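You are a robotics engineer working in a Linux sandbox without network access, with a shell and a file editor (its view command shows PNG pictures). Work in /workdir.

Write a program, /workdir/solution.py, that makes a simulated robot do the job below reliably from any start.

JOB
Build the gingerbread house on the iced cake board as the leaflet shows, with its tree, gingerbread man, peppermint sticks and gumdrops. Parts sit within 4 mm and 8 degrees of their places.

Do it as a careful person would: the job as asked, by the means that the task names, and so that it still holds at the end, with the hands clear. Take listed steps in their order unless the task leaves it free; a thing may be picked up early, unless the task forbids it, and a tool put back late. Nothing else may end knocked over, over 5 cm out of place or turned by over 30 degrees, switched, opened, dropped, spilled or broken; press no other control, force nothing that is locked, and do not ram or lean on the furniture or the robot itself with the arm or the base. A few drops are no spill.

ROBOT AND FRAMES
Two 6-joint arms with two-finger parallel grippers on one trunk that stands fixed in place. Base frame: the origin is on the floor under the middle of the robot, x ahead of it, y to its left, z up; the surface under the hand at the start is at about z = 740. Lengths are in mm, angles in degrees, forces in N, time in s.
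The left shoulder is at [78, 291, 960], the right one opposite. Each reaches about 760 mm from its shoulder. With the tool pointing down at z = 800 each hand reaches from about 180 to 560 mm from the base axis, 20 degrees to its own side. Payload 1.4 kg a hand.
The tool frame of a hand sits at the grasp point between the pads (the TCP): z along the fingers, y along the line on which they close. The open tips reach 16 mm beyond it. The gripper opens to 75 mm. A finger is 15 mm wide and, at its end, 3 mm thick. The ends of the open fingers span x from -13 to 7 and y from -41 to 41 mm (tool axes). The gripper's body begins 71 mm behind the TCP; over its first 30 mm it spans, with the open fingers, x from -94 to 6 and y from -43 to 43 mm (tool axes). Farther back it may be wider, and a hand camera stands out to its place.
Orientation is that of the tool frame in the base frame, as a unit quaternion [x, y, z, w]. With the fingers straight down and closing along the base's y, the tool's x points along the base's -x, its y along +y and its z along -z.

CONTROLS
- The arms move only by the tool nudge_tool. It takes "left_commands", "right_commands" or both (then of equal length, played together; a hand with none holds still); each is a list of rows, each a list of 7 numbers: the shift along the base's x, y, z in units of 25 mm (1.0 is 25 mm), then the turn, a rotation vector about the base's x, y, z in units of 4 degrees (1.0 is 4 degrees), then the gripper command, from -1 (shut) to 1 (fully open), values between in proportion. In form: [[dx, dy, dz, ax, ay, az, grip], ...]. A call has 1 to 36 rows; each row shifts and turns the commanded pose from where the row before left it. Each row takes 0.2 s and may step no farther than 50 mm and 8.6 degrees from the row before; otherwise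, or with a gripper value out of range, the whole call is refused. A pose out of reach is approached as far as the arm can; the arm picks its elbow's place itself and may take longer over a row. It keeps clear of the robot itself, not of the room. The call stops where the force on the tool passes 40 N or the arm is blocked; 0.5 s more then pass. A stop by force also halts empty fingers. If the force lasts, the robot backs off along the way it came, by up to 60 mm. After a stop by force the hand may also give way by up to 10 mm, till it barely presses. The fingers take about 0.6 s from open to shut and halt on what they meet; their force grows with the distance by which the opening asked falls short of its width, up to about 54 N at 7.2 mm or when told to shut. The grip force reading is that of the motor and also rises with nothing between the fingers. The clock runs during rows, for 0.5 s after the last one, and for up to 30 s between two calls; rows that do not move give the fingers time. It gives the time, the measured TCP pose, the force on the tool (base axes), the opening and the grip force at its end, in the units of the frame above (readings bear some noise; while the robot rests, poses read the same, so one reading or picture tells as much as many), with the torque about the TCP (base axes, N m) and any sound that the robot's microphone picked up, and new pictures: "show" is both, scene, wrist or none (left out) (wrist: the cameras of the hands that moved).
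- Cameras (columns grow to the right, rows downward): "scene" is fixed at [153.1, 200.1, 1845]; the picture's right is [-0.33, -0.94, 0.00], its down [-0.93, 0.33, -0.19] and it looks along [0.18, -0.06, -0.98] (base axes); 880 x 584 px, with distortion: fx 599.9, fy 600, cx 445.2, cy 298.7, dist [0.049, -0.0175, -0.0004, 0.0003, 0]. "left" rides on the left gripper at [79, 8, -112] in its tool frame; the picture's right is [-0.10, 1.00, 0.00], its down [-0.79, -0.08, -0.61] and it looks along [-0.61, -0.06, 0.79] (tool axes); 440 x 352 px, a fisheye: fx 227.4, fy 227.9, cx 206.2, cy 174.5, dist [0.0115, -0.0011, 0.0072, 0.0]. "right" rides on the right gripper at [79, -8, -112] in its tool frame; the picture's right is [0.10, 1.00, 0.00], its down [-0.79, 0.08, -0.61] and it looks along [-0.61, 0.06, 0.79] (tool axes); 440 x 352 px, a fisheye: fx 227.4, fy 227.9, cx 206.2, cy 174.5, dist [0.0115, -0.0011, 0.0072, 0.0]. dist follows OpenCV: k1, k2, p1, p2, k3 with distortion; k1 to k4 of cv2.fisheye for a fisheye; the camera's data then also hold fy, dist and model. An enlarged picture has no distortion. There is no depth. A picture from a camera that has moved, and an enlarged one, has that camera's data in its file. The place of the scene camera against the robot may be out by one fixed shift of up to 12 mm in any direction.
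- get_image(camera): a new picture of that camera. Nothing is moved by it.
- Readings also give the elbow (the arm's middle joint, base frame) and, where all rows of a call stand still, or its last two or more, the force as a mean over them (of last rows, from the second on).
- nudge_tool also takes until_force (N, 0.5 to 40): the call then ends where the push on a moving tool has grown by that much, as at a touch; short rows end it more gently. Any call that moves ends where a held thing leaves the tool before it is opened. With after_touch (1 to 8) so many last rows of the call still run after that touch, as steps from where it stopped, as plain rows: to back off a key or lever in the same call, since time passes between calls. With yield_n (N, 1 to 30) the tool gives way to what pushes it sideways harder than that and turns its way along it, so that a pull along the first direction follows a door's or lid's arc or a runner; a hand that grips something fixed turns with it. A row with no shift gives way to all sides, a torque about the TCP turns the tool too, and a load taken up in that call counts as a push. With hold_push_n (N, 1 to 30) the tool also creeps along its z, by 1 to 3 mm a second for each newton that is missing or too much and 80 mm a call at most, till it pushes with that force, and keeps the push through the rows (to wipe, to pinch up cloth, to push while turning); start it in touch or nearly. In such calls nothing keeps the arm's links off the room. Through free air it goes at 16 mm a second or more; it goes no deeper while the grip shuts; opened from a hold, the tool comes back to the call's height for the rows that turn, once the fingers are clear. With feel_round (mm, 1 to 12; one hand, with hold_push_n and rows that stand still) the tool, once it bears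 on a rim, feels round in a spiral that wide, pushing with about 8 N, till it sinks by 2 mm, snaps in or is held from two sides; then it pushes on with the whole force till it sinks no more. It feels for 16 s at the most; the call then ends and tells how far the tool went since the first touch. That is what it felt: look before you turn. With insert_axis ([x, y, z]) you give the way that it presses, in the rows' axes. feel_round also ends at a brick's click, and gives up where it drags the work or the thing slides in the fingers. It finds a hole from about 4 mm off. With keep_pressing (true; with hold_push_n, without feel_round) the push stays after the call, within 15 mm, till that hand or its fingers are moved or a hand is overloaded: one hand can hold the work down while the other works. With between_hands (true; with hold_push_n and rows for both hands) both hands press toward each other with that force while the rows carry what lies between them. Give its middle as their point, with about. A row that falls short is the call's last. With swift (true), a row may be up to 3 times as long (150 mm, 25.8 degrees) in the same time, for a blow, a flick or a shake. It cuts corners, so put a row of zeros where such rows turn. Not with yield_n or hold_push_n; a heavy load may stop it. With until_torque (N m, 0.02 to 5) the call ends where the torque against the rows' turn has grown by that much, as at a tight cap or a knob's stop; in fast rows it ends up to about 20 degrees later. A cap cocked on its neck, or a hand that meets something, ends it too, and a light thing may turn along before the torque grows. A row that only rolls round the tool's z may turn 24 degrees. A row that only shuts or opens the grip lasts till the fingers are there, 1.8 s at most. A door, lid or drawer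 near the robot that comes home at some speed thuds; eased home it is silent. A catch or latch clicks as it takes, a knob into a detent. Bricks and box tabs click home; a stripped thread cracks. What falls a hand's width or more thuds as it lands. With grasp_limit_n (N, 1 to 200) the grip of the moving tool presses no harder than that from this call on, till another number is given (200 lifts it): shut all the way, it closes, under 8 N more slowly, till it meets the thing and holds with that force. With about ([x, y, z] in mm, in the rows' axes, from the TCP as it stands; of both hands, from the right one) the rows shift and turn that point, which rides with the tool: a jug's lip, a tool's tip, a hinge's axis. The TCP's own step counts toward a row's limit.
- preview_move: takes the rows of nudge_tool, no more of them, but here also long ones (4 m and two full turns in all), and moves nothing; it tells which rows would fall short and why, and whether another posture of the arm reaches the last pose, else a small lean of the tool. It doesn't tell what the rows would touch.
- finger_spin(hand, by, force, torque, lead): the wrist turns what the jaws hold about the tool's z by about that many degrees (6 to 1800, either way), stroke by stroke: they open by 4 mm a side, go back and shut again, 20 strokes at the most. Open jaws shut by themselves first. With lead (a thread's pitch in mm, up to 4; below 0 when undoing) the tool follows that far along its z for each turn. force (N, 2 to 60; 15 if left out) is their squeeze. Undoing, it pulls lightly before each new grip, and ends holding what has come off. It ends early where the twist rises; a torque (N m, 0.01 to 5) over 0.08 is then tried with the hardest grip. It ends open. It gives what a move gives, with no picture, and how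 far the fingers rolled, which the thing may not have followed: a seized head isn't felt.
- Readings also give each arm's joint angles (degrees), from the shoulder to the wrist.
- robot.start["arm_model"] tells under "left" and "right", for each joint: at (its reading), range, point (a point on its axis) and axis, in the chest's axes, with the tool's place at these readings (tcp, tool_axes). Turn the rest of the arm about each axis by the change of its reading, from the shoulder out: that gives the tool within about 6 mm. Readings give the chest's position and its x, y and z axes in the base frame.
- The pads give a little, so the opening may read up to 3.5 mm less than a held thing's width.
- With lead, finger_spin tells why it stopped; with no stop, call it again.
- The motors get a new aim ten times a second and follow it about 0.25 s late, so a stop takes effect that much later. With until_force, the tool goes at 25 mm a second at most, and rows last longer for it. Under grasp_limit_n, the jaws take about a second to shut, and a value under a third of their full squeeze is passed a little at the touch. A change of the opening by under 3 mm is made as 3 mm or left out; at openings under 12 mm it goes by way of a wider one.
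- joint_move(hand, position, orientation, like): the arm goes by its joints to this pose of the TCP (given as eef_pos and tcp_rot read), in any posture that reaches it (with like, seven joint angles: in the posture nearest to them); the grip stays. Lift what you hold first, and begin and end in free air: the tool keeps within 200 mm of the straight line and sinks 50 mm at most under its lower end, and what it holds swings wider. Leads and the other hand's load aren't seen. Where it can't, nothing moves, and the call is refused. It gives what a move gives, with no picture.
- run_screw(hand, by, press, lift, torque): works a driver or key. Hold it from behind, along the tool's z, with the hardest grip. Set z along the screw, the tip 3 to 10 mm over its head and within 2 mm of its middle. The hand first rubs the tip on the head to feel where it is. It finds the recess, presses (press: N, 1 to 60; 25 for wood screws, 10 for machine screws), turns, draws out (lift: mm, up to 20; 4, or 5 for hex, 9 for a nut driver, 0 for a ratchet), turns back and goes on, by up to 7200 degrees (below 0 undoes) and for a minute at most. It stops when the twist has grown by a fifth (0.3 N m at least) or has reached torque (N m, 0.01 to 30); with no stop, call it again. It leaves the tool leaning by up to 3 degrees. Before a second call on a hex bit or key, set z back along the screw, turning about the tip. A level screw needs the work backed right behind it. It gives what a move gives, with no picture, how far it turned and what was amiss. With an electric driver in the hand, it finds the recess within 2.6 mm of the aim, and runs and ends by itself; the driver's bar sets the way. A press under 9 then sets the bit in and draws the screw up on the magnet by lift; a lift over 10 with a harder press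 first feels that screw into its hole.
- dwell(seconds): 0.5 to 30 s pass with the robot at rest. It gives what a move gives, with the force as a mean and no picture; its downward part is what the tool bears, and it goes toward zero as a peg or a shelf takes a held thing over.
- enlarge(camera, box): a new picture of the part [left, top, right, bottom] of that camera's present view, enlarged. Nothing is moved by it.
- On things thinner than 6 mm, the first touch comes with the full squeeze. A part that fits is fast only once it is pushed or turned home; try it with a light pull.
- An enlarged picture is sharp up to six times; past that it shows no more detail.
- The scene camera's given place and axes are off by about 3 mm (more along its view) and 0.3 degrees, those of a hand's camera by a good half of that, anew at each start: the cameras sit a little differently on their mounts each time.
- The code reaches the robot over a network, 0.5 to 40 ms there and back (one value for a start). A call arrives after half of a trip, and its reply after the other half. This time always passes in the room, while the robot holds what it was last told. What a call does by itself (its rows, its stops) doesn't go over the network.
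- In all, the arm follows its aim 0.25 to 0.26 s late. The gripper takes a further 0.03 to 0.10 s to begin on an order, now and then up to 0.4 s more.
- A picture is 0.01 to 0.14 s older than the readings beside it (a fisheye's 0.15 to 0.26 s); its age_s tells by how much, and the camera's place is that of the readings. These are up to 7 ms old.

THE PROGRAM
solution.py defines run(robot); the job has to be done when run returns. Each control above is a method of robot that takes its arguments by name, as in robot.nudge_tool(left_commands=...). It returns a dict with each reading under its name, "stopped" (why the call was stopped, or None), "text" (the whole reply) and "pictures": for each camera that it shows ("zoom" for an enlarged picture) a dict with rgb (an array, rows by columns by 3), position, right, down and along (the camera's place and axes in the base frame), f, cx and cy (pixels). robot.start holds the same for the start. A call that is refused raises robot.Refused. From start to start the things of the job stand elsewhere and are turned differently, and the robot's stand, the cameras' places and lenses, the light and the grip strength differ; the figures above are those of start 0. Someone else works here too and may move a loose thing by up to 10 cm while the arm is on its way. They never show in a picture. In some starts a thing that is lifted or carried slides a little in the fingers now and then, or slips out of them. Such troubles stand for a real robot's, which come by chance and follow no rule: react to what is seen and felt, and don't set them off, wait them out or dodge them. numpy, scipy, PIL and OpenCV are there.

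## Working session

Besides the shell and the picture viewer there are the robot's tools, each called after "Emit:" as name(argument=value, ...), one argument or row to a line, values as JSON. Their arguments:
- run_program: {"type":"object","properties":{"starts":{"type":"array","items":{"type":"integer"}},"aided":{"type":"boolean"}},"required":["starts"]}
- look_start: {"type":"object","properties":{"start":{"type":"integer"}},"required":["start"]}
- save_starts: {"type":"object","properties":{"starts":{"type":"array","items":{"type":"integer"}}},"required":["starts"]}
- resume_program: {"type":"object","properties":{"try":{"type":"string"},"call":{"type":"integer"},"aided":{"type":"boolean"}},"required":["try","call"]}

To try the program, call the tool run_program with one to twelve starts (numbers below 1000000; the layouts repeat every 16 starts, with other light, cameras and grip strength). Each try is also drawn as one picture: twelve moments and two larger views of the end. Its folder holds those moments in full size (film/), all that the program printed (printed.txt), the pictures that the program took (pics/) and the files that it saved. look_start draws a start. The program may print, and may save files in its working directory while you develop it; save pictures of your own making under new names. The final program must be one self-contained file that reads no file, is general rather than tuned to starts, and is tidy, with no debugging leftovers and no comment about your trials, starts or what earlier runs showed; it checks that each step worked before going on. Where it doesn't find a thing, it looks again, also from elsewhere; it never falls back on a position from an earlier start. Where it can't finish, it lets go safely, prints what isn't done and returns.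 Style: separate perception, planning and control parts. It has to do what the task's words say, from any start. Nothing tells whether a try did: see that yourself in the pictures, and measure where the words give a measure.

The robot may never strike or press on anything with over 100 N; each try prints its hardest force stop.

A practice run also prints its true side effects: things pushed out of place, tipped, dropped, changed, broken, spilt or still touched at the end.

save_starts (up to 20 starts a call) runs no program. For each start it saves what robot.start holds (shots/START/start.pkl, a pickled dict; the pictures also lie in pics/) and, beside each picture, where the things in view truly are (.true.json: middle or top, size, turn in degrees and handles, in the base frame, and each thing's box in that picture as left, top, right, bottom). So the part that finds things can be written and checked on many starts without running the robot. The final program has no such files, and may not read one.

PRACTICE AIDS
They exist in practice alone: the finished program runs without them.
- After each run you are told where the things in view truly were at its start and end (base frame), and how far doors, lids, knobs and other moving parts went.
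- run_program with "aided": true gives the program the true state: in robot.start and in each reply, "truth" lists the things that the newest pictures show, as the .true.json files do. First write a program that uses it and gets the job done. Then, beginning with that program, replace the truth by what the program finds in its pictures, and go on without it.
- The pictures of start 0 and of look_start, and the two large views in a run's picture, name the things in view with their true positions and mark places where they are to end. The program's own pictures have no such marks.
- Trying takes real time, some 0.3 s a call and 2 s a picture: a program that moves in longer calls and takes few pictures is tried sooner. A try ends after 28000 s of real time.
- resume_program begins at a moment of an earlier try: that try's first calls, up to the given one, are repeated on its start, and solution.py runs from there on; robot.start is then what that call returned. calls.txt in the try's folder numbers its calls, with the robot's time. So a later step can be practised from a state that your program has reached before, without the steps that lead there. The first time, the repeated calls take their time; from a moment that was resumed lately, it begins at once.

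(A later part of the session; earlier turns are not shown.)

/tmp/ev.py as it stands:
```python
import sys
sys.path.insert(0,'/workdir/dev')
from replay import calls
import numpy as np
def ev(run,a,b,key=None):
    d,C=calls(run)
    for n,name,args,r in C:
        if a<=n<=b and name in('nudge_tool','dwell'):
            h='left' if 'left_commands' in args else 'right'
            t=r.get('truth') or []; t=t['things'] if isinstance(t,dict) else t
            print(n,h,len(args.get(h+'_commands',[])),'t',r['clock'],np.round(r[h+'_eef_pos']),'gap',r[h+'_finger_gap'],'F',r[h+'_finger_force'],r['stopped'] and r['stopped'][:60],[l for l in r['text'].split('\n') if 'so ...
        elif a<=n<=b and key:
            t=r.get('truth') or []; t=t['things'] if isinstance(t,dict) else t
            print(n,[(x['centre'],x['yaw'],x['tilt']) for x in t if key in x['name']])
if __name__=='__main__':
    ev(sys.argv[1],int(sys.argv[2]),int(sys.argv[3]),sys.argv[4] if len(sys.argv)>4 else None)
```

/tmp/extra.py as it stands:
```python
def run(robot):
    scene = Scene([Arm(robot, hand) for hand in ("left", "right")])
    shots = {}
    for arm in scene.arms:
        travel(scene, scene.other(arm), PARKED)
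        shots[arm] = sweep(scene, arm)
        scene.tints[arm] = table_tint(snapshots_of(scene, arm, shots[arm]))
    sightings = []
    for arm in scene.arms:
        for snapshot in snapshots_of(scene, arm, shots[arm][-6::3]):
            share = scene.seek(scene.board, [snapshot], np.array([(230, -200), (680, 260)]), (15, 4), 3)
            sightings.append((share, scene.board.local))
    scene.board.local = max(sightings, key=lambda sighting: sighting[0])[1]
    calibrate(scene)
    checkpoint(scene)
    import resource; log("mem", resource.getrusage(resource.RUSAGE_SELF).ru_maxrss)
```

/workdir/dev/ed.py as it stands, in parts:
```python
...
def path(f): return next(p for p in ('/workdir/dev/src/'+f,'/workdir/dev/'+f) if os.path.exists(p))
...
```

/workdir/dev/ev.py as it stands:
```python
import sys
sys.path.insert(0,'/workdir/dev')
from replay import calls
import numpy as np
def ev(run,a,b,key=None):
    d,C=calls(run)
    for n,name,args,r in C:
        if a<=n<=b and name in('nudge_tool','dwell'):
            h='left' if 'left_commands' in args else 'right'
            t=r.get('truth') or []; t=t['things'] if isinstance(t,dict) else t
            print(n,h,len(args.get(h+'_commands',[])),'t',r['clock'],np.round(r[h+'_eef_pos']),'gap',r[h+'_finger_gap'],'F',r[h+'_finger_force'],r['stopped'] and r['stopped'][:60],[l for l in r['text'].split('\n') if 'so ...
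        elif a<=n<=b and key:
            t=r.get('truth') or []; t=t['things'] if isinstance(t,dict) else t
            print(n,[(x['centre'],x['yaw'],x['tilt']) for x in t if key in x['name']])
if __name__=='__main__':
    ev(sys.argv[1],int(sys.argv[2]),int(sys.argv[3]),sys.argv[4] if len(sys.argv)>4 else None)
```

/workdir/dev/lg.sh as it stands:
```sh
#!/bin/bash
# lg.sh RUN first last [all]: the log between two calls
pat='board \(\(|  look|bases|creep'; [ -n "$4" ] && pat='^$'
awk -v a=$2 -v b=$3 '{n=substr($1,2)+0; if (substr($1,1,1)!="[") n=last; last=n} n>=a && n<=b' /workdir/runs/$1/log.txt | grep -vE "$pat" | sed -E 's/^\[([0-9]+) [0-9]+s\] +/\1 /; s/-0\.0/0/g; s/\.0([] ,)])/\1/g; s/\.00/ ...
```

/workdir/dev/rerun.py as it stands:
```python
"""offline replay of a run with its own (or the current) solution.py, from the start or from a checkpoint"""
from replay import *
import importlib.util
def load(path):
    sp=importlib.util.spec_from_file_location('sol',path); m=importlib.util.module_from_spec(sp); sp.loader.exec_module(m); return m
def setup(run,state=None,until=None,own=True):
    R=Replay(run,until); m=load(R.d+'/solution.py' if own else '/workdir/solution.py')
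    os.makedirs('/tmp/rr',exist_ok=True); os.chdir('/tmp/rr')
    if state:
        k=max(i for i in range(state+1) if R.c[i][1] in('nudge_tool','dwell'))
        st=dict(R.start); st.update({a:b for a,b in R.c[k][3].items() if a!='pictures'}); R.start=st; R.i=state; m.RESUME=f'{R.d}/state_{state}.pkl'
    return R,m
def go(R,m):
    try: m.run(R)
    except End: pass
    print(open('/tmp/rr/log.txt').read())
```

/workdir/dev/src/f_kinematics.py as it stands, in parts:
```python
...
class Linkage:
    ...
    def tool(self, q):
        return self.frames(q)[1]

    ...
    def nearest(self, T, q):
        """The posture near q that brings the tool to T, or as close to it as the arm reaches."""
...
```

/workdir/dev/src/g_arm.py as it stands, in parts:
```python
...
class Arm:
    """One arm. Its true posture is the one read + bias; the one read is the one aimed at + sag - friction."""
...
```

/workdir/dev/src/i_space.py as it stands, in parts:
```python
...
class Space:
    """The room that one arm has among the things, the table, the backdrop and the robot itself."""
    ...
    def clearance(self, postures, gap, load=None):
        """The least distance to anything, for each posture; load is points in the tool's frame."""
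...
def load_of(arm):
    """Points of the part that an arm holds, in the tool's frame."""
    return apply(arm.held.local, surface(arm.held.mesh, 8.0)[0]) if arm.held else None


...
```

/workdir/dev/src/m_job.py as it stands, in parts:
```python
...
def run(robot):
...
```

```bash
cd /workdir/dev; cat src/h_scene.py src/c_hand.py
```

```text
from g_arm import *

# ======================================================================================
# Perception: the arms' joint offsets, and where the things of the job stand
# ======================================================================================

BOARD_TOP = TABLE_Z + BOARD_THICKNESS
MOUNT_LOW, MOUNT_HIGH = np.array([-80, -440, 794]), np.array([163, 440, 861])
PACKED = {"wide rack": zip(("wall", "wall", "doorway gable", "window gable"), (shift(0, y, RACK_FLOOR) for y in RACK_SLOTS)),
          "narrow rack": zip(("door", "man", "lower tree half", "upper tree half"), (shift(0, y, RACK_FLOOR) for y in RACK_SLOTS)),
          "stick holder": [("stick", shift(x, 0, 4)) for x in (-20, 20)]}
PACKED = {name: list(parts) for name, parts in PACKED.items()}
# What stands on the table, with the turn (degrees) after which it looks the same, and the step to seek it by.
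STANDING = {"board": (360, 4), "wide rack": (360, 6), "narrow rack": (360, 6), "roof": (180, 6), "chimney": (180, 15),
            "stick holder": (180, 10), "red gumdrop": (1, 1), "green gumdrop": (1, 1), "yellow gumdrop": (1, 1)}
STANDING_DOUBTS = {"wide rack": (0, 180), "narrow rack": (0, 180)}
# Shares of a thing's outline: with which no better fit need be sought, with which it is sure to be the thing, and so on.
FULL_SHARE, SURE_SHARE, LEAST_SHARE, FAINT_SHARE = 0.9, 0.75, 0.62, 0.25
LEAST_LIKENESS, LEANING_ROUNDS = 0.2, 16


def resting(thing, mm, degrees):
    """The spread, in its own axes, of a thing that may shift over the table and turn on it."""
    up = np.abs(thing.world[2, :3]) > 0.7
    return np.r_[np.where(up, 0.01, mm), np.where(up, degrees, 0.002)]


class Calibration:
    """Fits each arm's joint offsets, and the board's place, to where the hand cameras saw the board."""

    MIDDLE, NOISE = shift(-20, 0, 110), np.r_[0.7, 0.7, 0.7, np.radians([0.25, 0.25, 0.25])]

    def __init__(self, arms, board):
        self.arms, self.board, self.sightings = arms, board, []

    def add(self, arm):
        self.sightings.append((self.arms.index(arm), arm.read, inverse(self.board.world) @ arm.camera.world))

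    def _misses(self, v):
        board = shift(v[12], v[13], BOARD_TOP) @ turn(Z, v[14])
        found = [v[:12] / 4]
        for i, read, seen in self.sightings:
            arm = self.arms[i]
            reckoned = arm.linkage.tool(read + np.radians(v[6 * i:6 * i + 6])) @ self.MIDDLE
            found.append(pose_twist(inverse(reckoned) @ board @ seen @ inverse(arm.camera.local) @ self.MIDDLE) / self.NOISE)
        return np.concatenate(found)

    def solve(self):
        """Gives the typical miss, in units of the expected noise."""
        first = np.r_[np.degrees([a.offsets for a in self.arms]).ravel(), self.board.local[:2, 3], yaw_of(self.board.local)]
        result = least_squares(self._misses, first, loss="soft_l1", ftol=1e-4)
        self.board.local = shift(*result.x[12:14], BOARD_TOP) @ turn(Z, result.x[14])
        for arm, offsets in zip(self.arms, np.radians(result.x[:12]).reshape(2, 6)):
            arm.offsets = offsets
            arm.set_bias(offsets)
        return float(np.sqrt(np.mean(result.fun[12:] ** 2)))


class Scene:
    """The things of the job, as Bodies named for their shapes; what stands on a thing has it as its parent."""

    def __init__(self, arms):
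        self.arms, self.things, self.tints, self.places, self.failed, self.fallen = arms, [], {}, {}, set(), set()
        self.board, self.ground = self.add("board"), Body("table", np.eye(4))
        self.mount = Body("mount", np.eye(4), block(MOUNT_LOW, MOUNT_HIGH, HAND))
        self.unseen = [Body("unseen", np.eye(4), block((170, -600, TABLE_Z), (700, 620, 860), UNSURE))]
        self.table, self.seen_from = [(0, 0, -1)], None
        self.far_edge = np.array([[0.0], [560.0], [20.0]])

    def add(self, name):
        thing = Body(name, np.eye(4), SHAPES[name])
        self.things += [thing, *(Body(part, T, SHAPES[part], thing) for part, T in PACKED.get(name, ()))]
        return thing

    def family(self, thing):
        return [b for b in self.things if thing in b.chain()]

    def named(self, name):
        return [b for b in self.things if b.name == name]

    def other(self, arm):
        return self.arms[1 - self.arms.index(arm)]

    def snapshot(self, arm, view, known=()):
        return Snapshot(view, self.tints.get(arm, 0), [*known, self.mount, *(b for a in self.arms for b in a.parts)])

    def landmarks(self, thing):
        """What is not to be taken for a thing that is sought; it may lie on the board's bare top."""
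        others = [b for b in self.things if thing not in b.chain()]
        return [Body("icing", b.world, SHAPES["icing"]) if b is self.board else b for b in others]

    def near(self, point, reach=300):
        """The bodies that may hide something at a point, or show behind it."""
        close = [b for b in self.things if np.linalg.norm(b.world[:2, 3] - point[:2]) < reach]
        return [*close, self.mount, *(b for arm in self.arms for b in arm.parts)]

    def on_table(self, point):
        return np.all([a * point[0] + b * point[1] + c < 0 for a, b, c in self.table], axis=0)

    def may_be_at(self, thing, x, y):
        """The leaflet's pictures, beyond the board and the racks, are not to be taken for small things."""
        corner = self.board.world[:2, 3] - (0, 100)
        short_of_leaflet = (x < corner[0]) | (y < corner[1]) | ((x < self.backdrop(y, TABLE_Z)) & (not self.unseen))
        return self.on_table((x, y)) & (short_of_leaflet | thing.name.endswith(("board", "rack")))

    def level_of(self, thing, point):
        """The height of a loose thing's foot, if it is at this point."""
        over_board = np.all(np.abs(apply(inverse(self.board.world), point)[:2]) < BOARD_HALF)
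        return BOARD_TOP if thing is self.board or (over_board and thing in self.fallen) else TABLE_Z

    def seek(self, thing, snapshots, area=WORK_AREA, spread=(2, 0.5), count=10):
        """Puts a thing where the snapshots show it best; gives the share of its outline that shows there."""
        rests = [(np.eye(4), *STANDING[thing.name])] if thing.name in STANDING else []
        rests += [(rest, 360, 15) for rest in LYING.get(thing.name, ()) if thing in self.fallen]
        last_yaw, trials = yaw_of(thing.local), []
        for rest, period, step in rests:
            trials += self._trials(thing, rest, np.arange(0, period, step), snapshots, area, spread, count)
        log("seek", thing.name, [(round(t[1], 2), *np.round(t[2][:2, 3]).astype(int).tolist(), round(yaw_of(t[2])), int(t[2][2, :3].__abs__().argmax())) for t in sorted(trials, key=lambda t: -t[0])[:6]], len(trials))
        _, share, thing.local, self.seen_from = max(trials, key=lambda trial: trial[0])
        if not thing.lies:
            period = STANDING[thing.name][0]
            thing.local = thing.local @ turn(Z, period * round((last_yaw - yaw_of(thing.local)) / period))
        return share

    def _trials(self, thing, rest, yaws, snapshots, area, spread, count):
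        """Fits of a thing that rests in one way: where its colours show; a small one also at all turns round the best."""
        trials, scatter = [], np.random.default_rng(0)
        field = ColourField(snapshots, area, joined([b.mesh.moved(rest @ inverse(thing.world) @ b.world) for b in self.family(thing)]))

        def try_at(T, weight):
            thing.local = shift(z=self.level_of(thing, T[:3, 3]) - T[2, 3]) @ T @ rest
            share, seen_from = self._verify(thing, snapshots, spread, resting(thing, 10, 10))
            trials.append((share * weight, share, thing.local, seen_from))

        level = BOARD_TOP if thing is self.board else TABLE_Z
        for score, T in field.candidates(level, yaws, count, lambda x, y: self.may_be_at(thing, x, y)):
            for yaw in STANDING_DOUBTS.get(thing.name, (0,)):
                try_at(T @ turn(Z, yaw), score ** 0.25)
            if max(trial[1] for trial in trials) > SURE_SHARE:
                break
        for yaw in scatter.permutation(np.arange(0, 360, 15)) if thing.name in LYING and len(yaws) > 1 else ():
            merit, share, local, _ = max(trials, key=lambda trial: trial[0])
            if FAINT_SHARE < share < FULL_SHARE:
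                try_at(local @ inverse(rest) @ shift(*scatter.normal(0, 4, 2)) @ turn(Z, yaw), merit / share)
        return trials

    def find_lean(self, part, snapshots, share):
        """A part that has fallen may lean on something: tries it askew, and gives the best share."""
        best, scatter = part.local, np.random.default_rng(0)
        for spread in np.tile((2.0, 1.4, 1.0, 0.6, 0.3), LEANING_ROUNDS):
            part.local = best @ part.middle @ twist_pose(scatter.normal(0, spread * np.repeat((6, 0.4), 3))) @ inverse(part.middle)
            found = self._verify(part, snapshots, (3, 0.7), np.repeat((15, 25), 3))[0]
            if found > share:
                share, best = found, part.local
        part.local = best
        return share

    def _verify(self, thing, snapshots, spread, freedom):
        """Fits a thing to the snapshots that show it largest; gives its support and the pose of their first camera."""
        family, (material, marks) = self.family(thing), colour_marks(thing.mesh)[0][0]

        def size(view):
            return view.f[0] / np.linalg.norm((view.camera.world - thing.world)[:3, 3])

        def worth(s):
            return s.sample(apply(thing.world, marks)[None])[1].mean() ** 2 * np.sqrt(size(s.view))

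        chosen = [s.detached() for s in sorted(snapshots, key=worth, reverse=True)[:3] if worth(s) > 0.1]
        if not chosen:
            return 0.0, snapshots[0].view.camera.world
        views, others = [s.view for s in chosen], [b for b in self.near(thing.position) if b in self.things or b is self.mount]
        free = {thing: freedom, **{v.camera: np.repeat(spread, 3) for v in views}}
        fit = Fit(views, family, others, free, (30, 22) * int(size(views[0]) > 2.4) + (16, 12, 9, 7, 5, 3))
        share = float(np.mean([fit.support([b])[1] for b in family]))
        if thing.name in LYING:
            shown = np.vstack([s.colours_at(apply(thing.world, marks), others) for s in chosen])
            share *= min(likeness(shown.sum(axis=0) / max(len(shown), 8), material) / LEAST_LIKENESS, 1)
        return share, views[0].camera.world

    def place_mount(self, views):
        """The plate that carries the arms overhangs the table; where its edge shows, its place is measured."""
        self.mount.mesh = block((MOUNT_HIGH[0] - 300, -380, MOUNT_LOW[2]), (MOUNT_HIGH[0], 380, MOUNT_HIGH[2]), HAND)
        fit = Fit(views, [self.mount], [], {self.mount: (5, 0.01, 0.01, 0.002, 0.002, 0.3)}, (20, 14, 9, 6))
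        self.mount.mesh = block(MOUNT_LOW, MOUNT_HIGH, HAND)
        log("mount", fit.support([self.mount]), self.mount.local[0, 3], yaw_of(self.mount.local))

    def loose(self, name):
        return [b for b in self.named(name) if b not in self.places]

    @contextmanager
    def supposing(self, thing, parent, local):
        before = thing.parent, thing.local
        thing.parent, thing.local = parent, local
        try:
            yield
        finally:
            thing.parent, thing.local = before

    def backdrop(self, y, z):
        """How far ahead the room is free: the leaflet leans away behind the things, and other gear stands upright."""
        y_marks, edge, lean = self.far_edge
        return np.interp(y, y_marks, edge) + np.clip(0.5 * (z - TABLE_Z), 0, np.interp(y, y_marks, lean))

    def note_far_edge(self):
        points = np.vstack([apply(b.world, surface(b.mesh, 4.0)[0]) for b in self.things])
        y = np.arange(-700, 701, 20.0)
        beside = np.maximum(np.abs(points[:, 1] - y[:, None]) - 100, 0)
        edge = np.maximum(np.max(points[:, 0] - 0.5 * beside, axis=1) + 25, 495)
        edge = edge if self.unseen else np.maximum(edge, self.far_edge[1])
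        self.far_edge = y, edge, np.clip(y - self.board.world[1, 3] + 60, 0, 110)
from b_kit import *

# ======================================================================================
# The hand's shape, in the tool frame
# ======================================================================================

# A finger, level by level: z, its least x, its thickness. Its front is flat.
FINGER_LEVELS = [(-62, -92, 24.4), (-53, -92, 23.9), (-35, -39, 16.7), (-23, -31, 11.4), (-11, -23.4, 6.9),
                 (1, -15.5, 4.9), (11.3, -6.3, 3.0), (13.3, -4.3, 2.5)]
FINGER_FRONT, WIDEST = 6.2, 75.0
FINGERS = {side: loft([(z, x, FINGER_FRONT, min(0, side * t), max(0, side * t)) for z, x, t in FINGER_LEVELS], HAND)
           for side in (1, -1)}
PALM = block((-97, -43, -96), (6, 43, -62), UNSURE) + block((-73, -29, -200), (-15, 29, -96), UNSURE)


def ball_row(first, last, radius):
    count = int(np.linalg.norm(np.subtract(last, first)) / (1.1 * radius)) + 2
    return np.c_[np.linspace(first, last, count), np.full(count, radius)]


# Balls (x, y, z, radius) that fill the hand; those of a finger are counted from its pad.
FINGER_BALLS = np.vstack([ball_row((back + r, r, z), (7 - r, r, z), r) for z, back, r in (
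    (14, -6, 2), (11, -8.5, 2), (7.5, -11.5, 2.2), (4, -14.5, 2.5), (0, -17.5, 2.8), (-5, -21, 3.2), (-11, -25, 3.8),
    (-18, -30, 5), (-27, -37, 7), (-39, -58, 9.5), (-54, -96, 13))])
PALM_BALLS = np.vstack([*(ball_row((-80, y, -79), (-11, y, -79), 19) for y in (-26, 0, 26)),
                        ball_row((-46, 0, -115), (-44, 0, -175), 34), (-84, 0, -97, 19),
                        ball_row((-15, 0, -125), (66, 0, -125), 13), (83, 0, -122, 24)])


def hand_balls(gap):
    pad = FINGER_BALLS + (0, gap / 2, 0, 0)
    return np.vstack([pad, pad * (1, -1, 1, 1), PALM_BALLS])
```

```bash
cd /workdir/dev; cat > /tmp/a.py <<'E'
import sys; sys.path.insert(0,'/workdir/dev')
from rerun import *
R,m=setup('048_start64',577,600)
np.set_printoptions(precision=0,suppress=True,linewidth=200)
orig=m.Arm._send
SC=[]
oi=m.Space.__init__
def init(s,scene,*a,**k):
    SC[:]=[scene]; oi(s,scene,*a,**k)
m.Space.__init__=init
def send(arm,poses,**o):
    if R.i>=596:
        sp=m.Space(SC[0],arm); q=arm.read; Q=[]
        for T in poses:
            q=arm.linkage.nearest(T,q); Q.append(q+arm.bias+arm.sag)
        Q=np.array(Q); sp.clearance(Q,arm.gap,m.load_of(arm))
        print('call',R.i+1,arm.hand,'from',np.degrees(arm.posture),arm.tool.position)
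        for i in range(0,len(Q)):
            print('  ',i+1,np.degrees(Q[i]),arm.linkage.tool(Q[i])[:3,3],[round(f[i].min()) for f in sp.found], sp.found[2][i])
    return orig(arm,poses,**o)
m.Arm._send=send
try: m.run(R)
except End: pass
for n,name,args,r in R.c[596:601]:
    print(n,r.get('left_joint angles'),r.get('right_joint angles'),r.get('left_wrist_force'),r.get('right_wrist_force'),r.get('clock'))
E
./py /tmp/a.py
```

```text
replay diverges at 578 dwell nudge_tool
596 None None None None None
597 [54.7, 25.8, 0.0, 92.5, 55.2, 93.3, 41.2] [21.1, 72.8, 0.0, 23.2, 86.9, 44.0, -31.3] [-1.6, 2.1, -0.2] [0.0, 0.6, -0.1] 790.9
598 [54.7, 25.8, 0.0, 92.4, 55.2, 93.3, 41.2] [21.1, 72.8, 0.0, 23.2, 86.9, 44.0, -31.3] [-1.5, 2.4, -0.2] [-0.5, -0.4, 0.1] 792.3
599 [-17.0, 42.1, 0.0, 74.6, 61.2, 95.5, 62.6] [21.1, 72.8, 0.0, 23.2, 86.9, 44.0, -31.3] [-0.1, 0.0, 0.8] [0.5, 0.0, 0.2] 802.5
600 [-17.0, 42.1, 0.0, 74.6, 61.1, 95.6, 62.6] [64.3, 38.1, 0.0, 87.1, -0.5, 101.7, 54.2] [0.3, 0.3, 0.5] [-0.6, -0.9, 0.4] 807.7
```

```bash
cd /workdir/dev; ls; cat build.py; grep -n "dwell" -B12 -A25 ../solution.py | sed -n 1,110p
```

```text
bak
base0.py
boardP.pkl
board_fit.py
build.py
calib.pkl
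calib2.pkl
calib_fit.py
dbg.py
ed.py
ev.py
fake.py
fingerP.pkl
finger_fit.py
fric.py
fz.py
grab.py
grips.py
jl.py
lg.sh
lint.py
looks.py
partsP.pkl
parts_param.py
plan2.py
plan3.py
plan4.py
plan5.py
plan_test.py
py
raw.py
recorder.py
replay.py
rerun.py
seeks.py
shape.py
sheet.py
src
state.py
survey_test.py
t.py
tools.py
tr.py
truth.py
z13.pkl
z5.pkl
z6.pkl
"""build.py [final | extra.py]: joins src/*.py into /workdir/solution.py"""
import sys,glob,re
arg=sys.argv[1] if len(sys.argv)>1 else ''
parts=[]
for f in sorted(glob.glob('/workdir/dev/src/?_*.py')):
    s=open(f).read(); s=re.sub(r'^from [a-z]_\w+ import \*\n+','',s,flags=re.M); parts.append(s.strip('\n'))
s='\n\n\n'.join(parts)+'\n'
if arg=='final':
    s=re.sub(r'^\s*log\(.*\n','',s,flags=re.M); s=re.sub(r'^.*# DEV\n','',s,flags=re.M)
else:
    if arg: s+='\n\n'+open(arg).read()
    s+=open('/workdir/dev/recorder.py').read()
open('/workdir/solution.py','w').write(s); compile(s,'solution.py','exec'); print(len(s.splitlines()),'lines')
2690-    x = min(t, key=lambda x: np.linalg.norm(apply(B, x['centre']) - c))
2691-    return transfer.place[:3, :3].T @ (apply(B, x['centre']) - c), int((x['yaw'] - b['yaw'] + 45) % 90 - 45), x['tilt']
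2692-def true_all(scene):
2693-    class T: pass
2694-    out = []
2695-    for part, place in scene.places.items():
2696-        T.place = place; t = true_place(part, T)
2697-        out.append(f"\n    {part.name}: {_f(t)}")
2698-    return ''.join(out)
2699-def _key(r):
2700-    return np.r_[r['left_eef_pos'], r['right_eef_pos'], r['left_joint angles'], r['right_joint angles'], r['clock'] / 10]
2701-def checkpoint(scene):
2702:    reply = _ROBOT.dwell(seconds=0.5)
2703-    state = dict(things=[(b.name, b.local, scene.things.index(b.parent) if b.parent in scene.things else None, scene.places.get(b)) for b in scene.things],
2704-                 arms=[(a.aim, a.offsets, a.bias, a.sag, a.opening, a.camera.local, scene.tints[a]) for a in scene.arms], far=scene.far_edge, table=scene.table, mount=scene.mount.local,
2705-                 start=_ROBOT.first, n=_ROBOT.n, truth=_ROBOT.truth, extra={k: v for k, v in scene.__dict__.items() if k in ('board_start',)})
2706-    _pickle.dump(state, open(f'state_{_ROBOT.n}.pkl', 'wb')); np.save(f'state_{_ROBOT.n}.npy', _key(reply)); log('STATE', _ROBOT.n, 'cpu', _time.process_time())
2707-_STATE = None
2708-def _resume(robot):
2709-    global _STATE
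2710-    import glob
2711-    robot.first = robot.start
2712-    if robot.start['clock'] < 1: return
2713-    d, f = min((np.linalg.norm(np.load(f) - _key(robot.start)), f) for f in sorted(glob.glob('/workdir/runs/*/state_*.npy'), reverse=True))
2714-    _STATE = _pickle.load(open(f[:-3] + 'pkl', 'rb')); robot.first = _STATE['start']; robot.n = _STATE['n']; robot.truth = _STATE['truth']
2715-    robot.now, robot.start = robot.start, robot.first
2716-    log('resumed', f, d)
2717-def resumed(scene):
2718-    global _SCENE
2719-    state, _SCENE = _STATE, scene
2720-    if not state: return None
2721-    scene.things = [Body(n, T, SHAPES[n]) for n, T, p, _ in state['things']]; scene.board = scene.things[0]; scene.unseen = []; scene.far_edge = state['far']
2722-    scene.table, scene.mount.local = state['table'], state['mount']; scene.__dict__.update(state['extra'])
2723-    for b, (n, T, p, place) in zip(scene.things, state['things']):
2724-        b.parent = None if p is None else scene.things[p]
2725-        if place is not None: scene.places[b] = place
2726-    for a, s in zip(scene.arms, state['arms']):
2727-        a.aim, a.offsets, a.bias, a.sag, a.opening, a.camera.local, scene.tints[a] = s; a._note(_ROBOT.now); a.wanted = a.read
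```

```bash
cd /workdir/dev; sed -i 's/R.start=st; R.i=state;/R.start=st; R.i=state-1;/' rerun.py; ./py /tmp/a.py 2>&1 | cut -c1-150
```

```text
call 597 left from [-19.54  42.44  75.76  60.07  95.07  64.53] [474.38 420.71 848.25]
   1 [-19.62  41.63  74.09  62.37  94.71  64.47] [474.98 420.5  861.55] [47, 57, 114, 199, 37, 128, 386] [248.95 114.  ]
   2 [-19.75  40.36  71.03  66.36  94.44  64.45] [475.17 420.74 884.21] [58, 57, 114, 195, 47, 139, 383] [250.44 114.  ]
   3 [-16.05  38.7   72.42  65.23  94.29  63.14] [481.44 393.5  890.13] [61, 57, 114, 196, 32, 131, 355] [225.68 114.  ]
   4 [-11.64  36.82  74.11  64.59  94.15  61.83] [483.33 360.03 896.27] [81, 57, 114, 197, 31, 128, 322] [198.07 114.  ]
   5 [-7.18 34.92 75.82 63.95 94.01 60.51] [482.42 326.5  902.26] [146, 57, 114, 198, 59, 127, 288] [173.48 114.  ]
   6 [-2.68 33.   77.54 63.3  93.86 59.18] [478.66 293.13 908.1 ] [151, 57, 114, 198, 83, 126, 255] [152.97 114.  ]
   7 [ 1.87 31.06 79.29 62.65 93.71 57.83] [472.06 260.18 913.79] [157, 57, 114, 199, 89, 127, 222] [137.72 114.  ]
   8 [ 6.48 29.09 81.05 61.98 93.57 56.47] [462.63 227.89 919.31] [163, 57, 114, 200, 94, 134, 191] [128.86 114.  ]
   9 [11.14 27.11 82.84 61.31 93.42 55.09] [450.4  196.53 924.65] [168, 57, 114, 200, 99, 163, 162] [117.02 114.  ]
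   10 [15.87 25.09 84.65 60.63 93.26 53.69] [435.44 166.34 929.8 ] [173, 57, 96, 201, 93, 186, 136] [ 96.14 114.  ]
   11 [20.67 23.05 86.48 59.94 93.11 52.27] [417.82 137.59 934.76] [92, 57, 84, 197, 65, 203, 117] [ 83.64 114.  ]
   12 [25.53 20.97 88.35 59.24 92.95 50.83] [397.65 110.53 939.52] [77, 57, 72, 194, 40, 221, 101] [ 71.58 114.  ]
   13 [30.47 18.86 90.24 58.53 92.79 49.36] [375.03  85.38 944.06] [74, 57, 61, 191, 30, 199, 89] [ 60.86 114.  ]
   14 [35.5  16.72 92.17 57.8  92.63 47.88] [350.15  62.44 948.36] [84, 57, 63, 187, 25, 174, 80] [ 63.39 114.  ]
   15 [40.61 14.54 94.12 57.07 92.46 46.36] [323.18  41.93 952.42] [98, 57, 76, 182, 43, 148, 85] [ 75.73 114.  ]
   16 [45.81 12.32 96.11 56.32 92.3  44.82] [294.35  24.09 956.21] [178, 57, 65, 177, 47, 121, 103] [ 65.07 114.  ]
   17 [51.11 10.07 98.14 55.55 92.13 43.26] [263.9    9.14 959.72] [178, 57, 59, 172, 66, 93, 130] [ 59.18 114.  ]
   18 [52.54 15.31 96.27 55.35 92.08 42.83] [261.78  -2.48 937.98] [178, 57, 42, 175, 56, 82, 130] [ 42.11 114.  ]
   19 [52.54 22.94 93.22 55.35 92.08 42.83] [268.   -10.6  905.56] [86, 57, 33, 181, 36, 83, 127] [ 33.03 114.  ]
   20 [52.54 27.85 91.25 55.35 92.08 42.83] [270.93 -14.42 883.39] [71, 57, 36, 185, 21, 84, 130] [ 35.84 114.  ]
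   21 [52.54 30.26 90.29 55.35 92.08 42.83] [272.03 -15.85 872.2 ] [63, 57, 36, 186, 16, 84, 133] [ 35.63 114.  ]
   22 [52.54 30.26 90.29 55.35 92.08 42.83] [272.03 -15.85 872.2 ] [63, 57, 36, 186, 16, 84, 133] [ 35.63 114.  ]
   23 [52.54 30.26 90.52 55.35 92.37 43.07] [271.89 -14.5  871.16] [62, 57, 36, 187, 16, 84, 133] [ 36.23 114.  ]
   24 [52.65 30.42 90.95 55.   92.8  43.86] [271.5  -13.83 868.24] [60, 57, 37, 188, 17, 84, 134] [ 36.6 114. ]
   25 [52.91 30.79 91.55 54.2  93.33 45.31] [270.78 -14.52 863.12] [56, 57, 37, 192, 18, 84, 136] [ 36.61 114.  ]
   26 [53.17 31.17 92.15 53.4  93.85 46.77] [270.04 -15.14 858.01] [53, 57, 37, 196, 20, 83, 137] [ 36.7 114. ]
   27 [53.35 31.42 92.55 52.86 94.2  47.75] [269.54 -15.53 854.61] [51, 57, 37, 198, 22, 83, 139] [ 36.61 114.  ]
   28 [53.44 31.54 92.76 52.59 94.38 48.23] [269.28 -15.71 852.91] [50, 57, 37, 200, 23, 83, 139] [ 36.6 114. ]
   29 [53.44 31.54 92.76 52.59 94.38 48.23] [269.28 -15.71 852.91] [50, 57, 37, 200, 23, 83, 139] [ 36.6 114. ]
call 598 left from [52.38 25.82 92.88 55.08 92.35 43.53] [269.25  -9.91 889.13]
   1 [52.5  27.76 91.77 55.94 92.56 43.14] [269.03  -9.57 881.76] [72, 57, 41, 183, 23, 82, 133] [ 40.51 114.  ]
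   2 [52.54 30.26 90.29 56.45 92.54 42.83] [270.27 -11.33 872.34] [63, 57, 37, 184, 19, 82, 135] [ 37.02 114.  ]
   3 [52.54 30.26 90.29 56.45 92.54 42.83] [270.27 -11.33 872.34] [63, 57, 37, 184, 19, 82, 135] [ 37.02 114.  ]
   4 [52.54 30.26 90.5  55.86 92.56 43.05] [271.08 -12.5  871.32] [62, 57, 37, 185, 18, 83, 134] [ 36.83 114.  ]
   5 [52.64 30.4  90.92 55.04 92.78 43.78] [271.53 -13.8  868.49] [60, 57, 37, 188, 17, 84, 134] [ 36.61 114.  ]
   6 [52.9  30.78 91.53 54.23 93.31 45.27] [270.8  -14.5  863.29] [56, 57, 37, 192, 18, 84, 136] [ 36.61 114.  ]
   7 [53.17 31.16 92.14 53.41 93.85 46.75] [270.05 -15.13 858.09] [53, 57, 37, 196, 20, 83, 137] [ 36.71 114.  ]
   8 [53.35 31.42 92.55 52.87 94.2  47.74] [269.54 -15.53 854.63] [51, 57, 37, 198, 22, 83, 139] [ 36.61 114.  ]
   9 [53.44 31.54 92.76 52.59 94.38 48.23] [269.28 -15.71 852.91] [50, 57, 37, 200, 23, 83, 139] [ 36.6 114. ]
   10 [53.44 31.54 92.76 52.59 94.38 48.23] [269.28 -15.71 852.91] [50, 57, 37, 200, 23, 83, 139] [ 36.6 114. ]
call 599 left from [52.39 25.87 92.81 55.1  92.35 43.53] [269.36 -10.1  889.13]
   1 [52.49 24.45 93.01 54.55 92.6  43.73] [271.16 -12.5  896.94] [78, 57, 34, 185, 27, 86, 125] [ 33.67 114.  ]
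   2 [52.49 20.88 93.01 54.55 92.6  43.73] [273.14 -15.07 919.27] [89, 57, 28, 185, 40, 90, 118] [ 27.73 114.  ]
   3 [52.49 15.53 93.01 54.55 92.6  43.73] [274.49 -16.84 953.03] [178, 57, 31, 185, 63, 101, 118] [ 31.09 114.  ]
   4 [52.49 10.17 93.01 54.55 92.6  43.73] [273.93 -16.1  986.85] [178, 57, 48, 185, 93, 119, 115] [ 47.97 114.  ]
   5 [49.   11.68 91.69 56.06 92.63 44.48] [292.68  -2.9  983.07] [178, 57, 50, 185, 78, 133, 108] [ 49.78 114.  ]
   6 [44.05 13.81 90.3  56.67 92.68 45.61] [320.9   14.8  976.59] [178, 57, 55, 188, 63, 156, 82] [ 55.4 114. ]
   7 [39.16 15.91 88.92 57.27 92.73 46.72] [347.36  34.97 969.94] [178, 57, 66, 190, 50, 179, 67] [ 66.16 114.  ]
   8 [34.33 17.99 87.56 57.87 92.78 47.82] [371.88  57.41 963.14] [90, 57, 61, 193, 38, 201, 66] [ 60.8 114. ]
   9 [29.55 20.04 86.22 58.46 92.83 48.91] [394.28  81.93 956.19] [82, 57, 60, 195, 30, 223, 77] [ 59.9 114. ]
   10 [24.81 22.08 84.89 59.05 92.87 49.99] [414.4  108.29 949.09] [84, 57, 69, 197, 41, 210, 90] [ 69.43 114.  ]
   11 [20.13 24.09 83.57 59.63 92.92 51.05] [432.11 136.29 941.86] [97, 57, 79, 199, 65, 191, 109] [ 79.1 114. ]
   12 [15.49 26.09 82.26 60.2  92.97 52.11] [447.31 165.69 934.49] [177, 57, 93, 201, 95, 174, 132] [ 93.32 114.  ]
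   13 [10.88 28.07 80.97 60.77 93.01 53.16] [459.91 196.27 926.99] [170, 57, 114, 201, 102, 153, 160] [115.26 114.  ]
   14 [ 6.31 30.03 79.68 61.34 93.06 54.2 ] [469.83 227.78 919.37] [163, 57, 114, 200, 94, 126, 190] [129.3 114. ]
   15 [ 1.78 31.98 78.4  61.9  93.1  55.23] [477.02 260.   911.64] [155, 57, 114, 200, 86, 118, 222] [139.59 114.  ]
   16 [-2.73 33.91 77.14 62.46 93.15 56.26] [481.46 292.68 903.78] [147, 57, 114, 199, 79, 119, 254] [155.62 114.  ]
   17 [-7.2  35.84 75.88 63.01 93.19 57.27] [483.13 325.59 895.82] [139, 57, 114, 199, 57, 121, 287] [176.36 114.  ]
   18 [-11.65  37.75  74.63  63.56  93.24  58.29] [482.03 358.5  887.75] [77, 57, 114, 198, 31, 123, 320] [200.76 114.  ]
   19 [-16.08  39.65  73.38  64.11  93.28  59.29] [478.19 391.17 879.57] [57, 57, 114, 198, 33, 127, 353] [227.88 114.  ]
   20 [-19.01  40.91  72.56  64.47  93.31  59.96] [474.14 412.7  874.07] [53, 57, 114, 197, 43, 131, 375] [247.09 114.  ]
   21 [-20.48  41.55  72.14  64.65  93.32  60.3 ] [471.66 423.39 871.3 ] [54, 57, 114, 197, 41, 134, 386] [256.99 114.  ]
   22 [-20.48  41.55  72.14  64.65  93.32  60.3 ] [471.66 423.39 871.3 ] [54, 57, 114, 197, 41, 134, 386] [256.99 114.  ]
   23 [-20.37  41.55  72.37  64.02  93.32  60.3 ] [473.35 423.09 870.2 ] [52, 57, 114, 198, 43, 131, 386] [256.25 114.  ]
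   24 [-20.17  41.69  72.81  63.22  93.54  60.91] [474.92 422.55 867.13] [49, 57, 114, 198, 42, 128, 386] [254.59 114.  ]
   25 [-19.91  42.02  73.44  62.44  94.07  62.37] [475.67 421.8  861.75] [46, 57, 114, 199, 36, 126, 386] [252.06 114.  ]
   26 [-19.65  42.35  74.06  61.65  94.6   63.83] [476.35 421.04 856.37] [44, 57, 114, 200, 31, 124, 387] [249.71 114.  ]
   27 [-19.47  42.57  74.48  61.13  94.95  64.81] [476.77 420.54 852.79] [43, 57, 114, 201, 28, 122, 387] [248.24 114.  ]
   28 [-19.38  42.68  74.69  60.87  95.12  65.3 ] [476.96 420.29 851.  ] [42, 57, 114, 201, 26, 121, 388] [247.53 114.  ]
   29 [-19.38  42.68  74.69  60.87  95.12  65.3 ] [476.96 420.29 851.  ] [42, 57, 114, 201, 26, 121, 388] [247.53 114.  ]
call 600 right from [ 22.69  73.94  21.3   85.17  46.43 -32.19] [469.21 -23.09 860.1 ]
   1 [ 23.47  72.91  22.45  83.36  47.58 -30.7 ] [470.24 -17.64 861.79] [7, 6, 114, 119] [243.31 114.  ]
   2 [ 26.83  69.82  27.11  77.13  52.   -24.31] [467.03   4.64 861.96] [19, 20, 114, 128] [215.61 114.  ]
   3 [ 31.62  65.41  33.75  68.25  58.31 -15.21] [460.68  37.83 864.65] [12, 57, 114, 142] [177.29 114.  ]
   4 [36.15 61.24 40.02 59.86 64.26 -6.61] [452.21  70.35 870.02] [19, 57, 114, 158] [143.14 114.  ]
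   5 [40.43 57.31 45.96 51.93 69.9   1.52] [441.52 101.62 877.8 ] [39, 57, 114, 176] [114.07 114.  ]
   6 [44.52 53.54 51.63 44.34 75.29  9.3 ] [428.56 131.44 887.85] [58, 57, 91, 196] [ 91.29 114.  ]
   7 [48.46 49.92 57.08 37.06 80.46 16.76] [413.43 159.35 900.  ] [81, 57, 77, 218] [ 76.72 114.  ]
   8 [52.26 46.43 62.35 30.01 85.46 23.99] [396.21 185.04 914.15] [154, 57, 64, 227] [ 63.64 114.  ]
   9 [55.95 43.03 67.47 23.17 90.32 30.99] [377.11 208.09 930.13] [169, 57, 56, 231] [ 56.03 114.  ]
   10 [59.52 39.75 72.42 16.55 95.02 37.78] [356.47 228.02 947.66] [178, 57, 53, 234] [ 52.81 114.  ]
   11 [62.88 36.65 77.08 10.33 99.44 44.16] [335.31 244.09 965.9 ] [178, 57, 59, 237] [ 58.86 114.  ]
   12 [ 65.11  35.52  80.43   5.82 102.38  48.4 ] [320.56 253.32 968.68] [178, 57, 48, 239] [ 47.82 114.  ]
   13 [ 65.11  36.81  83.48   1.48 102.38  48.4 ] [320.59 253.4  946.64] [178, 57, 47, 240] [ 46.99 114.  ]
   14 [ 65.11  37.47  85.01  -0.71 102.38  48.4 ] [320.38 252.93 935.63] [174, 57, 48, 240] [ 47.76 114.  ]
   15 [ 65.11  37.47  85.01  -0.71 102.38  48.4 ] [320.38 252.93 935.63] [174, 57, 48, 240] [ 47.76 114.  ]
   16 [ 65.21  37.62  85.22  -1.01 102.58  48.95] [319.73 253.31 933.74] [172, 57, 46, 240] [ 46.36 114.  ]
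   17 [ 65.41  37.91  85.65  -1.6  102.98  50.06] [318.42 254.03 929.96] [168, 57, 44, 241] [ 43.63 114.  ]
   18 [ 65.71  38.36  86.28  -2.48 103.58  51.73] [316.45 255.03 924.32] [162, 53, 40, 241] [ 39.72 111.66]
   19 [ 65.91  38.66  86.71  -3.07 103.98  52.84] [315.13 255.64 920.58] [159, 50, 37, 241] [ 37.23 104.95]
   20 [ 66.01  38.81  86.92  -3.36 104.18  53.4 ] [314.47 255.94 918.71] [157, 48, 36, 241] [ 36.03 101.61]
   21 [ 66.01  38.81  86.92  -3.36 104.18  53.4 ] [314.47 255.94 918.71] [157, 48, 36, 241] [ 36.03 101.61]
596 None None None None None
597 [54.7, 25.8, 0.0, 92.5, 55.2, 93.3, 41.2] [21.1, 72.8, 0.0, 23.2, 86.9, 44.0, -31.3] [-1.6, 2.1, -0.2] [0.0, 0.6, -0.1] 790.9
598 [54.7, 25.8, 0.0, 92.4, 55.2, 93.3, 41.2] [21.1, 72.8, 0.0, 23.2, 86.9, 44.0, -31.3] [-1.5, 2.4, -0.2] [-0.5, -0.4, 0.1] 792.3
599 [-17.0, 42.1, 0.0, 74.6, 61.2, 95.5, 62.6] [21.1, 72.8, 0.0, 23.2, 86.9, 44.0, -31.3] [-0.1, 0.0, 0.8] [0.5, 0.0, 0.2] 802.5
600 [-17.0, 42.1, 0.0, 74.6, 61.1, 95.6, 62.6] [64.3, 38.1, 0.0, 87.1, -0.5, 101.7, 54.2] [0.3, 0.3, 0.5] [-0.6, -0.9, 0.4] 807.7
```

```bash
cd /workdir/dev; for r in 64 68 70; do echo == $r; W=200 ./lg.sh 048_start$r 70 160 | grep -vE "scattered|hover|moved|seek|steady" | head -24;  done; ./py ev.py 048_start68 84 125 board | awk '!s[$2$3$4$5]++ || / t /' | cut -c1-170
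```

```text
== 64
70 board right (274,0.97) (4.27,0.46)
72 board right (262,0.99) (5.12,0.45)
74 board right (273,1) (4.20,0.39)
76 board right (264,0.99) (5.56,0.69)
78 board right (434,0.99) (5.09,0.40)
78 hand-eye [0.1 2.9 -3.5] miss 1.13 [1.6 0.7 -1.1 -2.2 2.3 -0.9]
78 mount (42,0.36) 4.15 0.12
78 rehearsed 15.97
78 shifted -42 0 0 0.42 0.40
90 down [0.1 0.4 0.8] 41 0
91 gripped 20.80 4.20
92 INTERRUPTED left stopped in row 16 (left hand): the held thing left the tool; the commanded pose is now the measured one ()
92 TROUBLE Stopped stopped in row 16 (left hand): the held thing left the tool; the commanded pose is now the measured one
95 rehearsed 15.80
95 shifted -42 0 0 0.44 0.40
106 down [-0.3 -0.2 0.5] 40.80 0
107 gripped 21 6.50
117 drawn [374.5 18.3] 174.12
118 STATE 118 cpu 137.52
118 PLAN wall left 0.20 0 20 [0 0 -1 0 0 58] 
129 down [0 0.1 -0.2] 24.50 0.10
130 gripped 5.20 14.50
135 lifted 5.20 14.80
136 in hand (75,0.82) [0.4 0 -0.1 -0.3 0.2 -0.1]
== 68
70 board right (442,1) (2.76,0.65)
72 board right (180,0.72) (4.61,0.22)
73 INTERRUPTED right None (right hand out of reach, approached as far as the arm can: row 4 (row 4: the arm would meet the robot's body; short by 12 mm and 4 degrees))
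74 RESYNC right [-2.2 -0.4 1.1 -0.1 -2.5 -3.7]
75 board right (279,1) (4.09,0.68)
77 board right (393,0.99) (3.61,0.84)
77 hand-eye [-0.3 1.8 -3.2] miss 1.35 [-1.5 0.3 0.6 3.1 -0.7 -0.1]
77 mount (334,0.72) -9.45 -0.53
77 rehearsed 8.74
77 shifted -42 0 0 0.38 40
77 shifted -42 0 12 0.37 40
77 shifted -42 0 -12 0.38 10.71
77 shifted -42 0 -24 0.39 8.40
77 shifted -38.06 17.75 0 0.37 14.83
77 shifted -38.06 17.75 12 0.37 16.89
77 shifted -38.06 17.75 -12 0.38 8.22
77 shifted -38.06 -17.75 0 0.38 16.89
77 shifted -38.06 -17.75 -12 0.39 7.94
77 shifted -38.06 -17.75 -24 0.40 7.62
77 shifted -21 36.37 0 0.36 46.63
77 shifted -21 36.37 12 0.36 6.67
90 down [0.2 -0.1 1.1] 41.10 0.10
91 gripped 20.40 5.10
92 INTERRUPTED left stopped in row 16 (left hand): the held thing left the tool; the commanded pose is now the measured one ()
== 70
70 board right (347,0.98) (2.33,0.19)
72 board right (269,0.99) (4.62,0.75)
74 board right (301,0.98) (4.64,0.41)
76 board right (319,0.98) (1.18,0.48)
78 board right (372,0.99) (2.91,0.15)
78 hand-eye [-0.3 1.1 1.3] miss 1.22 [0.2 0.7 -0.1 2.1 3.1 -2.5]
78 mount (0,0) 0 0
78 rehearsed 41.44
78 shifted -42 0 12 1.44 1.31
78 shifted -38.06 -17.75 12 1.52 1.17
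78 shifted -38.06 -17.75 24 1.69 40
78 shifted -21 -36.37 0 1.58 40
78 shifted -21 -36.37 12 1.75 10.92
78 shifted -21 -36.37 24 1.99 40
90 down [-0.8 -0.5 0] 41 0.10
91 gripped 20.50 6.10
92 INTERRUPTED left stopped in row 13 (left hand): the held thing left the tool; the commanded pose is now the measured one ()
92 TROUBLE Stopped stopped in row 13 (left hand): the held thing left the tool; the commanded pose is now the measured one
95 rehearsed 41.33
95 shifted -42 0 12 1.50 1.24
95 shifted -38.06 -17.75 12 1.54 1
95 shifted -38.06 -17.75 24 1.67 40
95 shifted -21 -36.37 0 1.57 40
95 shifted -21 -36.37 12 1.72 10.71
84 left 9 t 203.8 [326.   9. 786.] gap 41.1 F 0.1 None []
85 [([311.0, 23.0, 752.0], -1.0, 0)]
86 left 1 t 204.7 [326.   9. 783.] gap 41.1 F 0.0 None []
87 left 1 t 205.5 [325.   9. 780.] gap 41.1 F 0.0 None []
88 left 1 t 206.2 [325.   9. 777.] gap 41.1 F 0.0 None []
89 left 1 t 206.9 [325.  10. 774.] gap 41.1 F 0.1 None []
91 left 3 t 210.1 [325.  10. 774.] gap 20.4 F 5.1 None []
92 left 19 t 213.8 [320.  30. 780.] gap 0.6 F 0.1 stopped in row 16 (left hand): the held thing left the tool; []
93 left 1 t 214.5 [321.  29. 781.] gap 0.6 F 0.0 None []
94 left 3 t 215.8 [322.  29. 781.] gap 40.5 F 0.2 None []
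95 left 9 t 218.1 [321.  32. 843.] gap 40.5 F 0.2 None []
96 left 13 t 251.3 [325.  12. 873.] gap 40.5 F 0.2 None []
97 [([308.0, 29.0, 752.0], 1.0, 0)]
98 left 10 t 254.2 [323.  18. 820.] gap 40.5 F 0.0 None []
100 left 9 t 257.0 [323.  17. 784.] gap 40.5 F 0.0 None []
102 left 1 t 258.0 [323.  18. 782.] gap 40.5 F 0.1 None []
103 left 1 t 258.7 [323.  17. 778.] gap 40.5 F 0.0 None []
104 left 1 t 259.4 [323.  18. 776.] gap 40.5 F 0.3 None []
105 left 1 t 260.1 [323.  17. 775.] gap 40.5 F 0.1 None []
107 left 3 t 263.4 [323.  18. 774.] gap 20.7 F 5.9 None []
108 left 20 t 267.9 [311.  46. 775.] gap 21.0 F 5.2 None []
109 left 3 t 269.0 [312.  45. 776.] gap 20.4 F 1.9 None []
110 left 3 t 270.4 [312.  45. 776.] gap 41.4 F 0.0 None []
111 left 1 t 271.1 [312.  45. 780.] gap 41.4 F 0.1 None []
112 left 1 t 271.8 [312.  46. 782.] gap 41.4 F 0.0 None []
113 left 1 t 272.5 [312.  46. 786.] gap 41.4 F 0.0 None []
114 left 1 t 273.3 [312.  46. 789.] gap 41.4 F 0.0 None []
115 left 1 t 274.0 [312.  47. 791.] gap 41.4 F 0.1 None []
116 left 9 t 276.3 [312.  45. 837.] gap 41.4 F 0.1 None []
117 [([297.0, 50.0, 752.0], 6.0, 0)]
118 left 1 t 278.6 [312.  44. 837.] gap 41.4 F 0.0 None []
119 left 3 t 279.7 [312.  44. 837.] gap 41.4 F 0.0 None []
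120 left 9 t 282.1 [310.  45. 899.] gap 41.4 F 0.2 None []
122 right 0 t 313.2 [ 234. -378. 1090.] gap 75.0 F 0.2 None []
123 left 17 t 344.0 [242. 240. 907.] gap 25.2 F 0.0 None []
125 left 10 t 347.0 [241. 241. 855.] gap 25.2 F 0.0 None []
```

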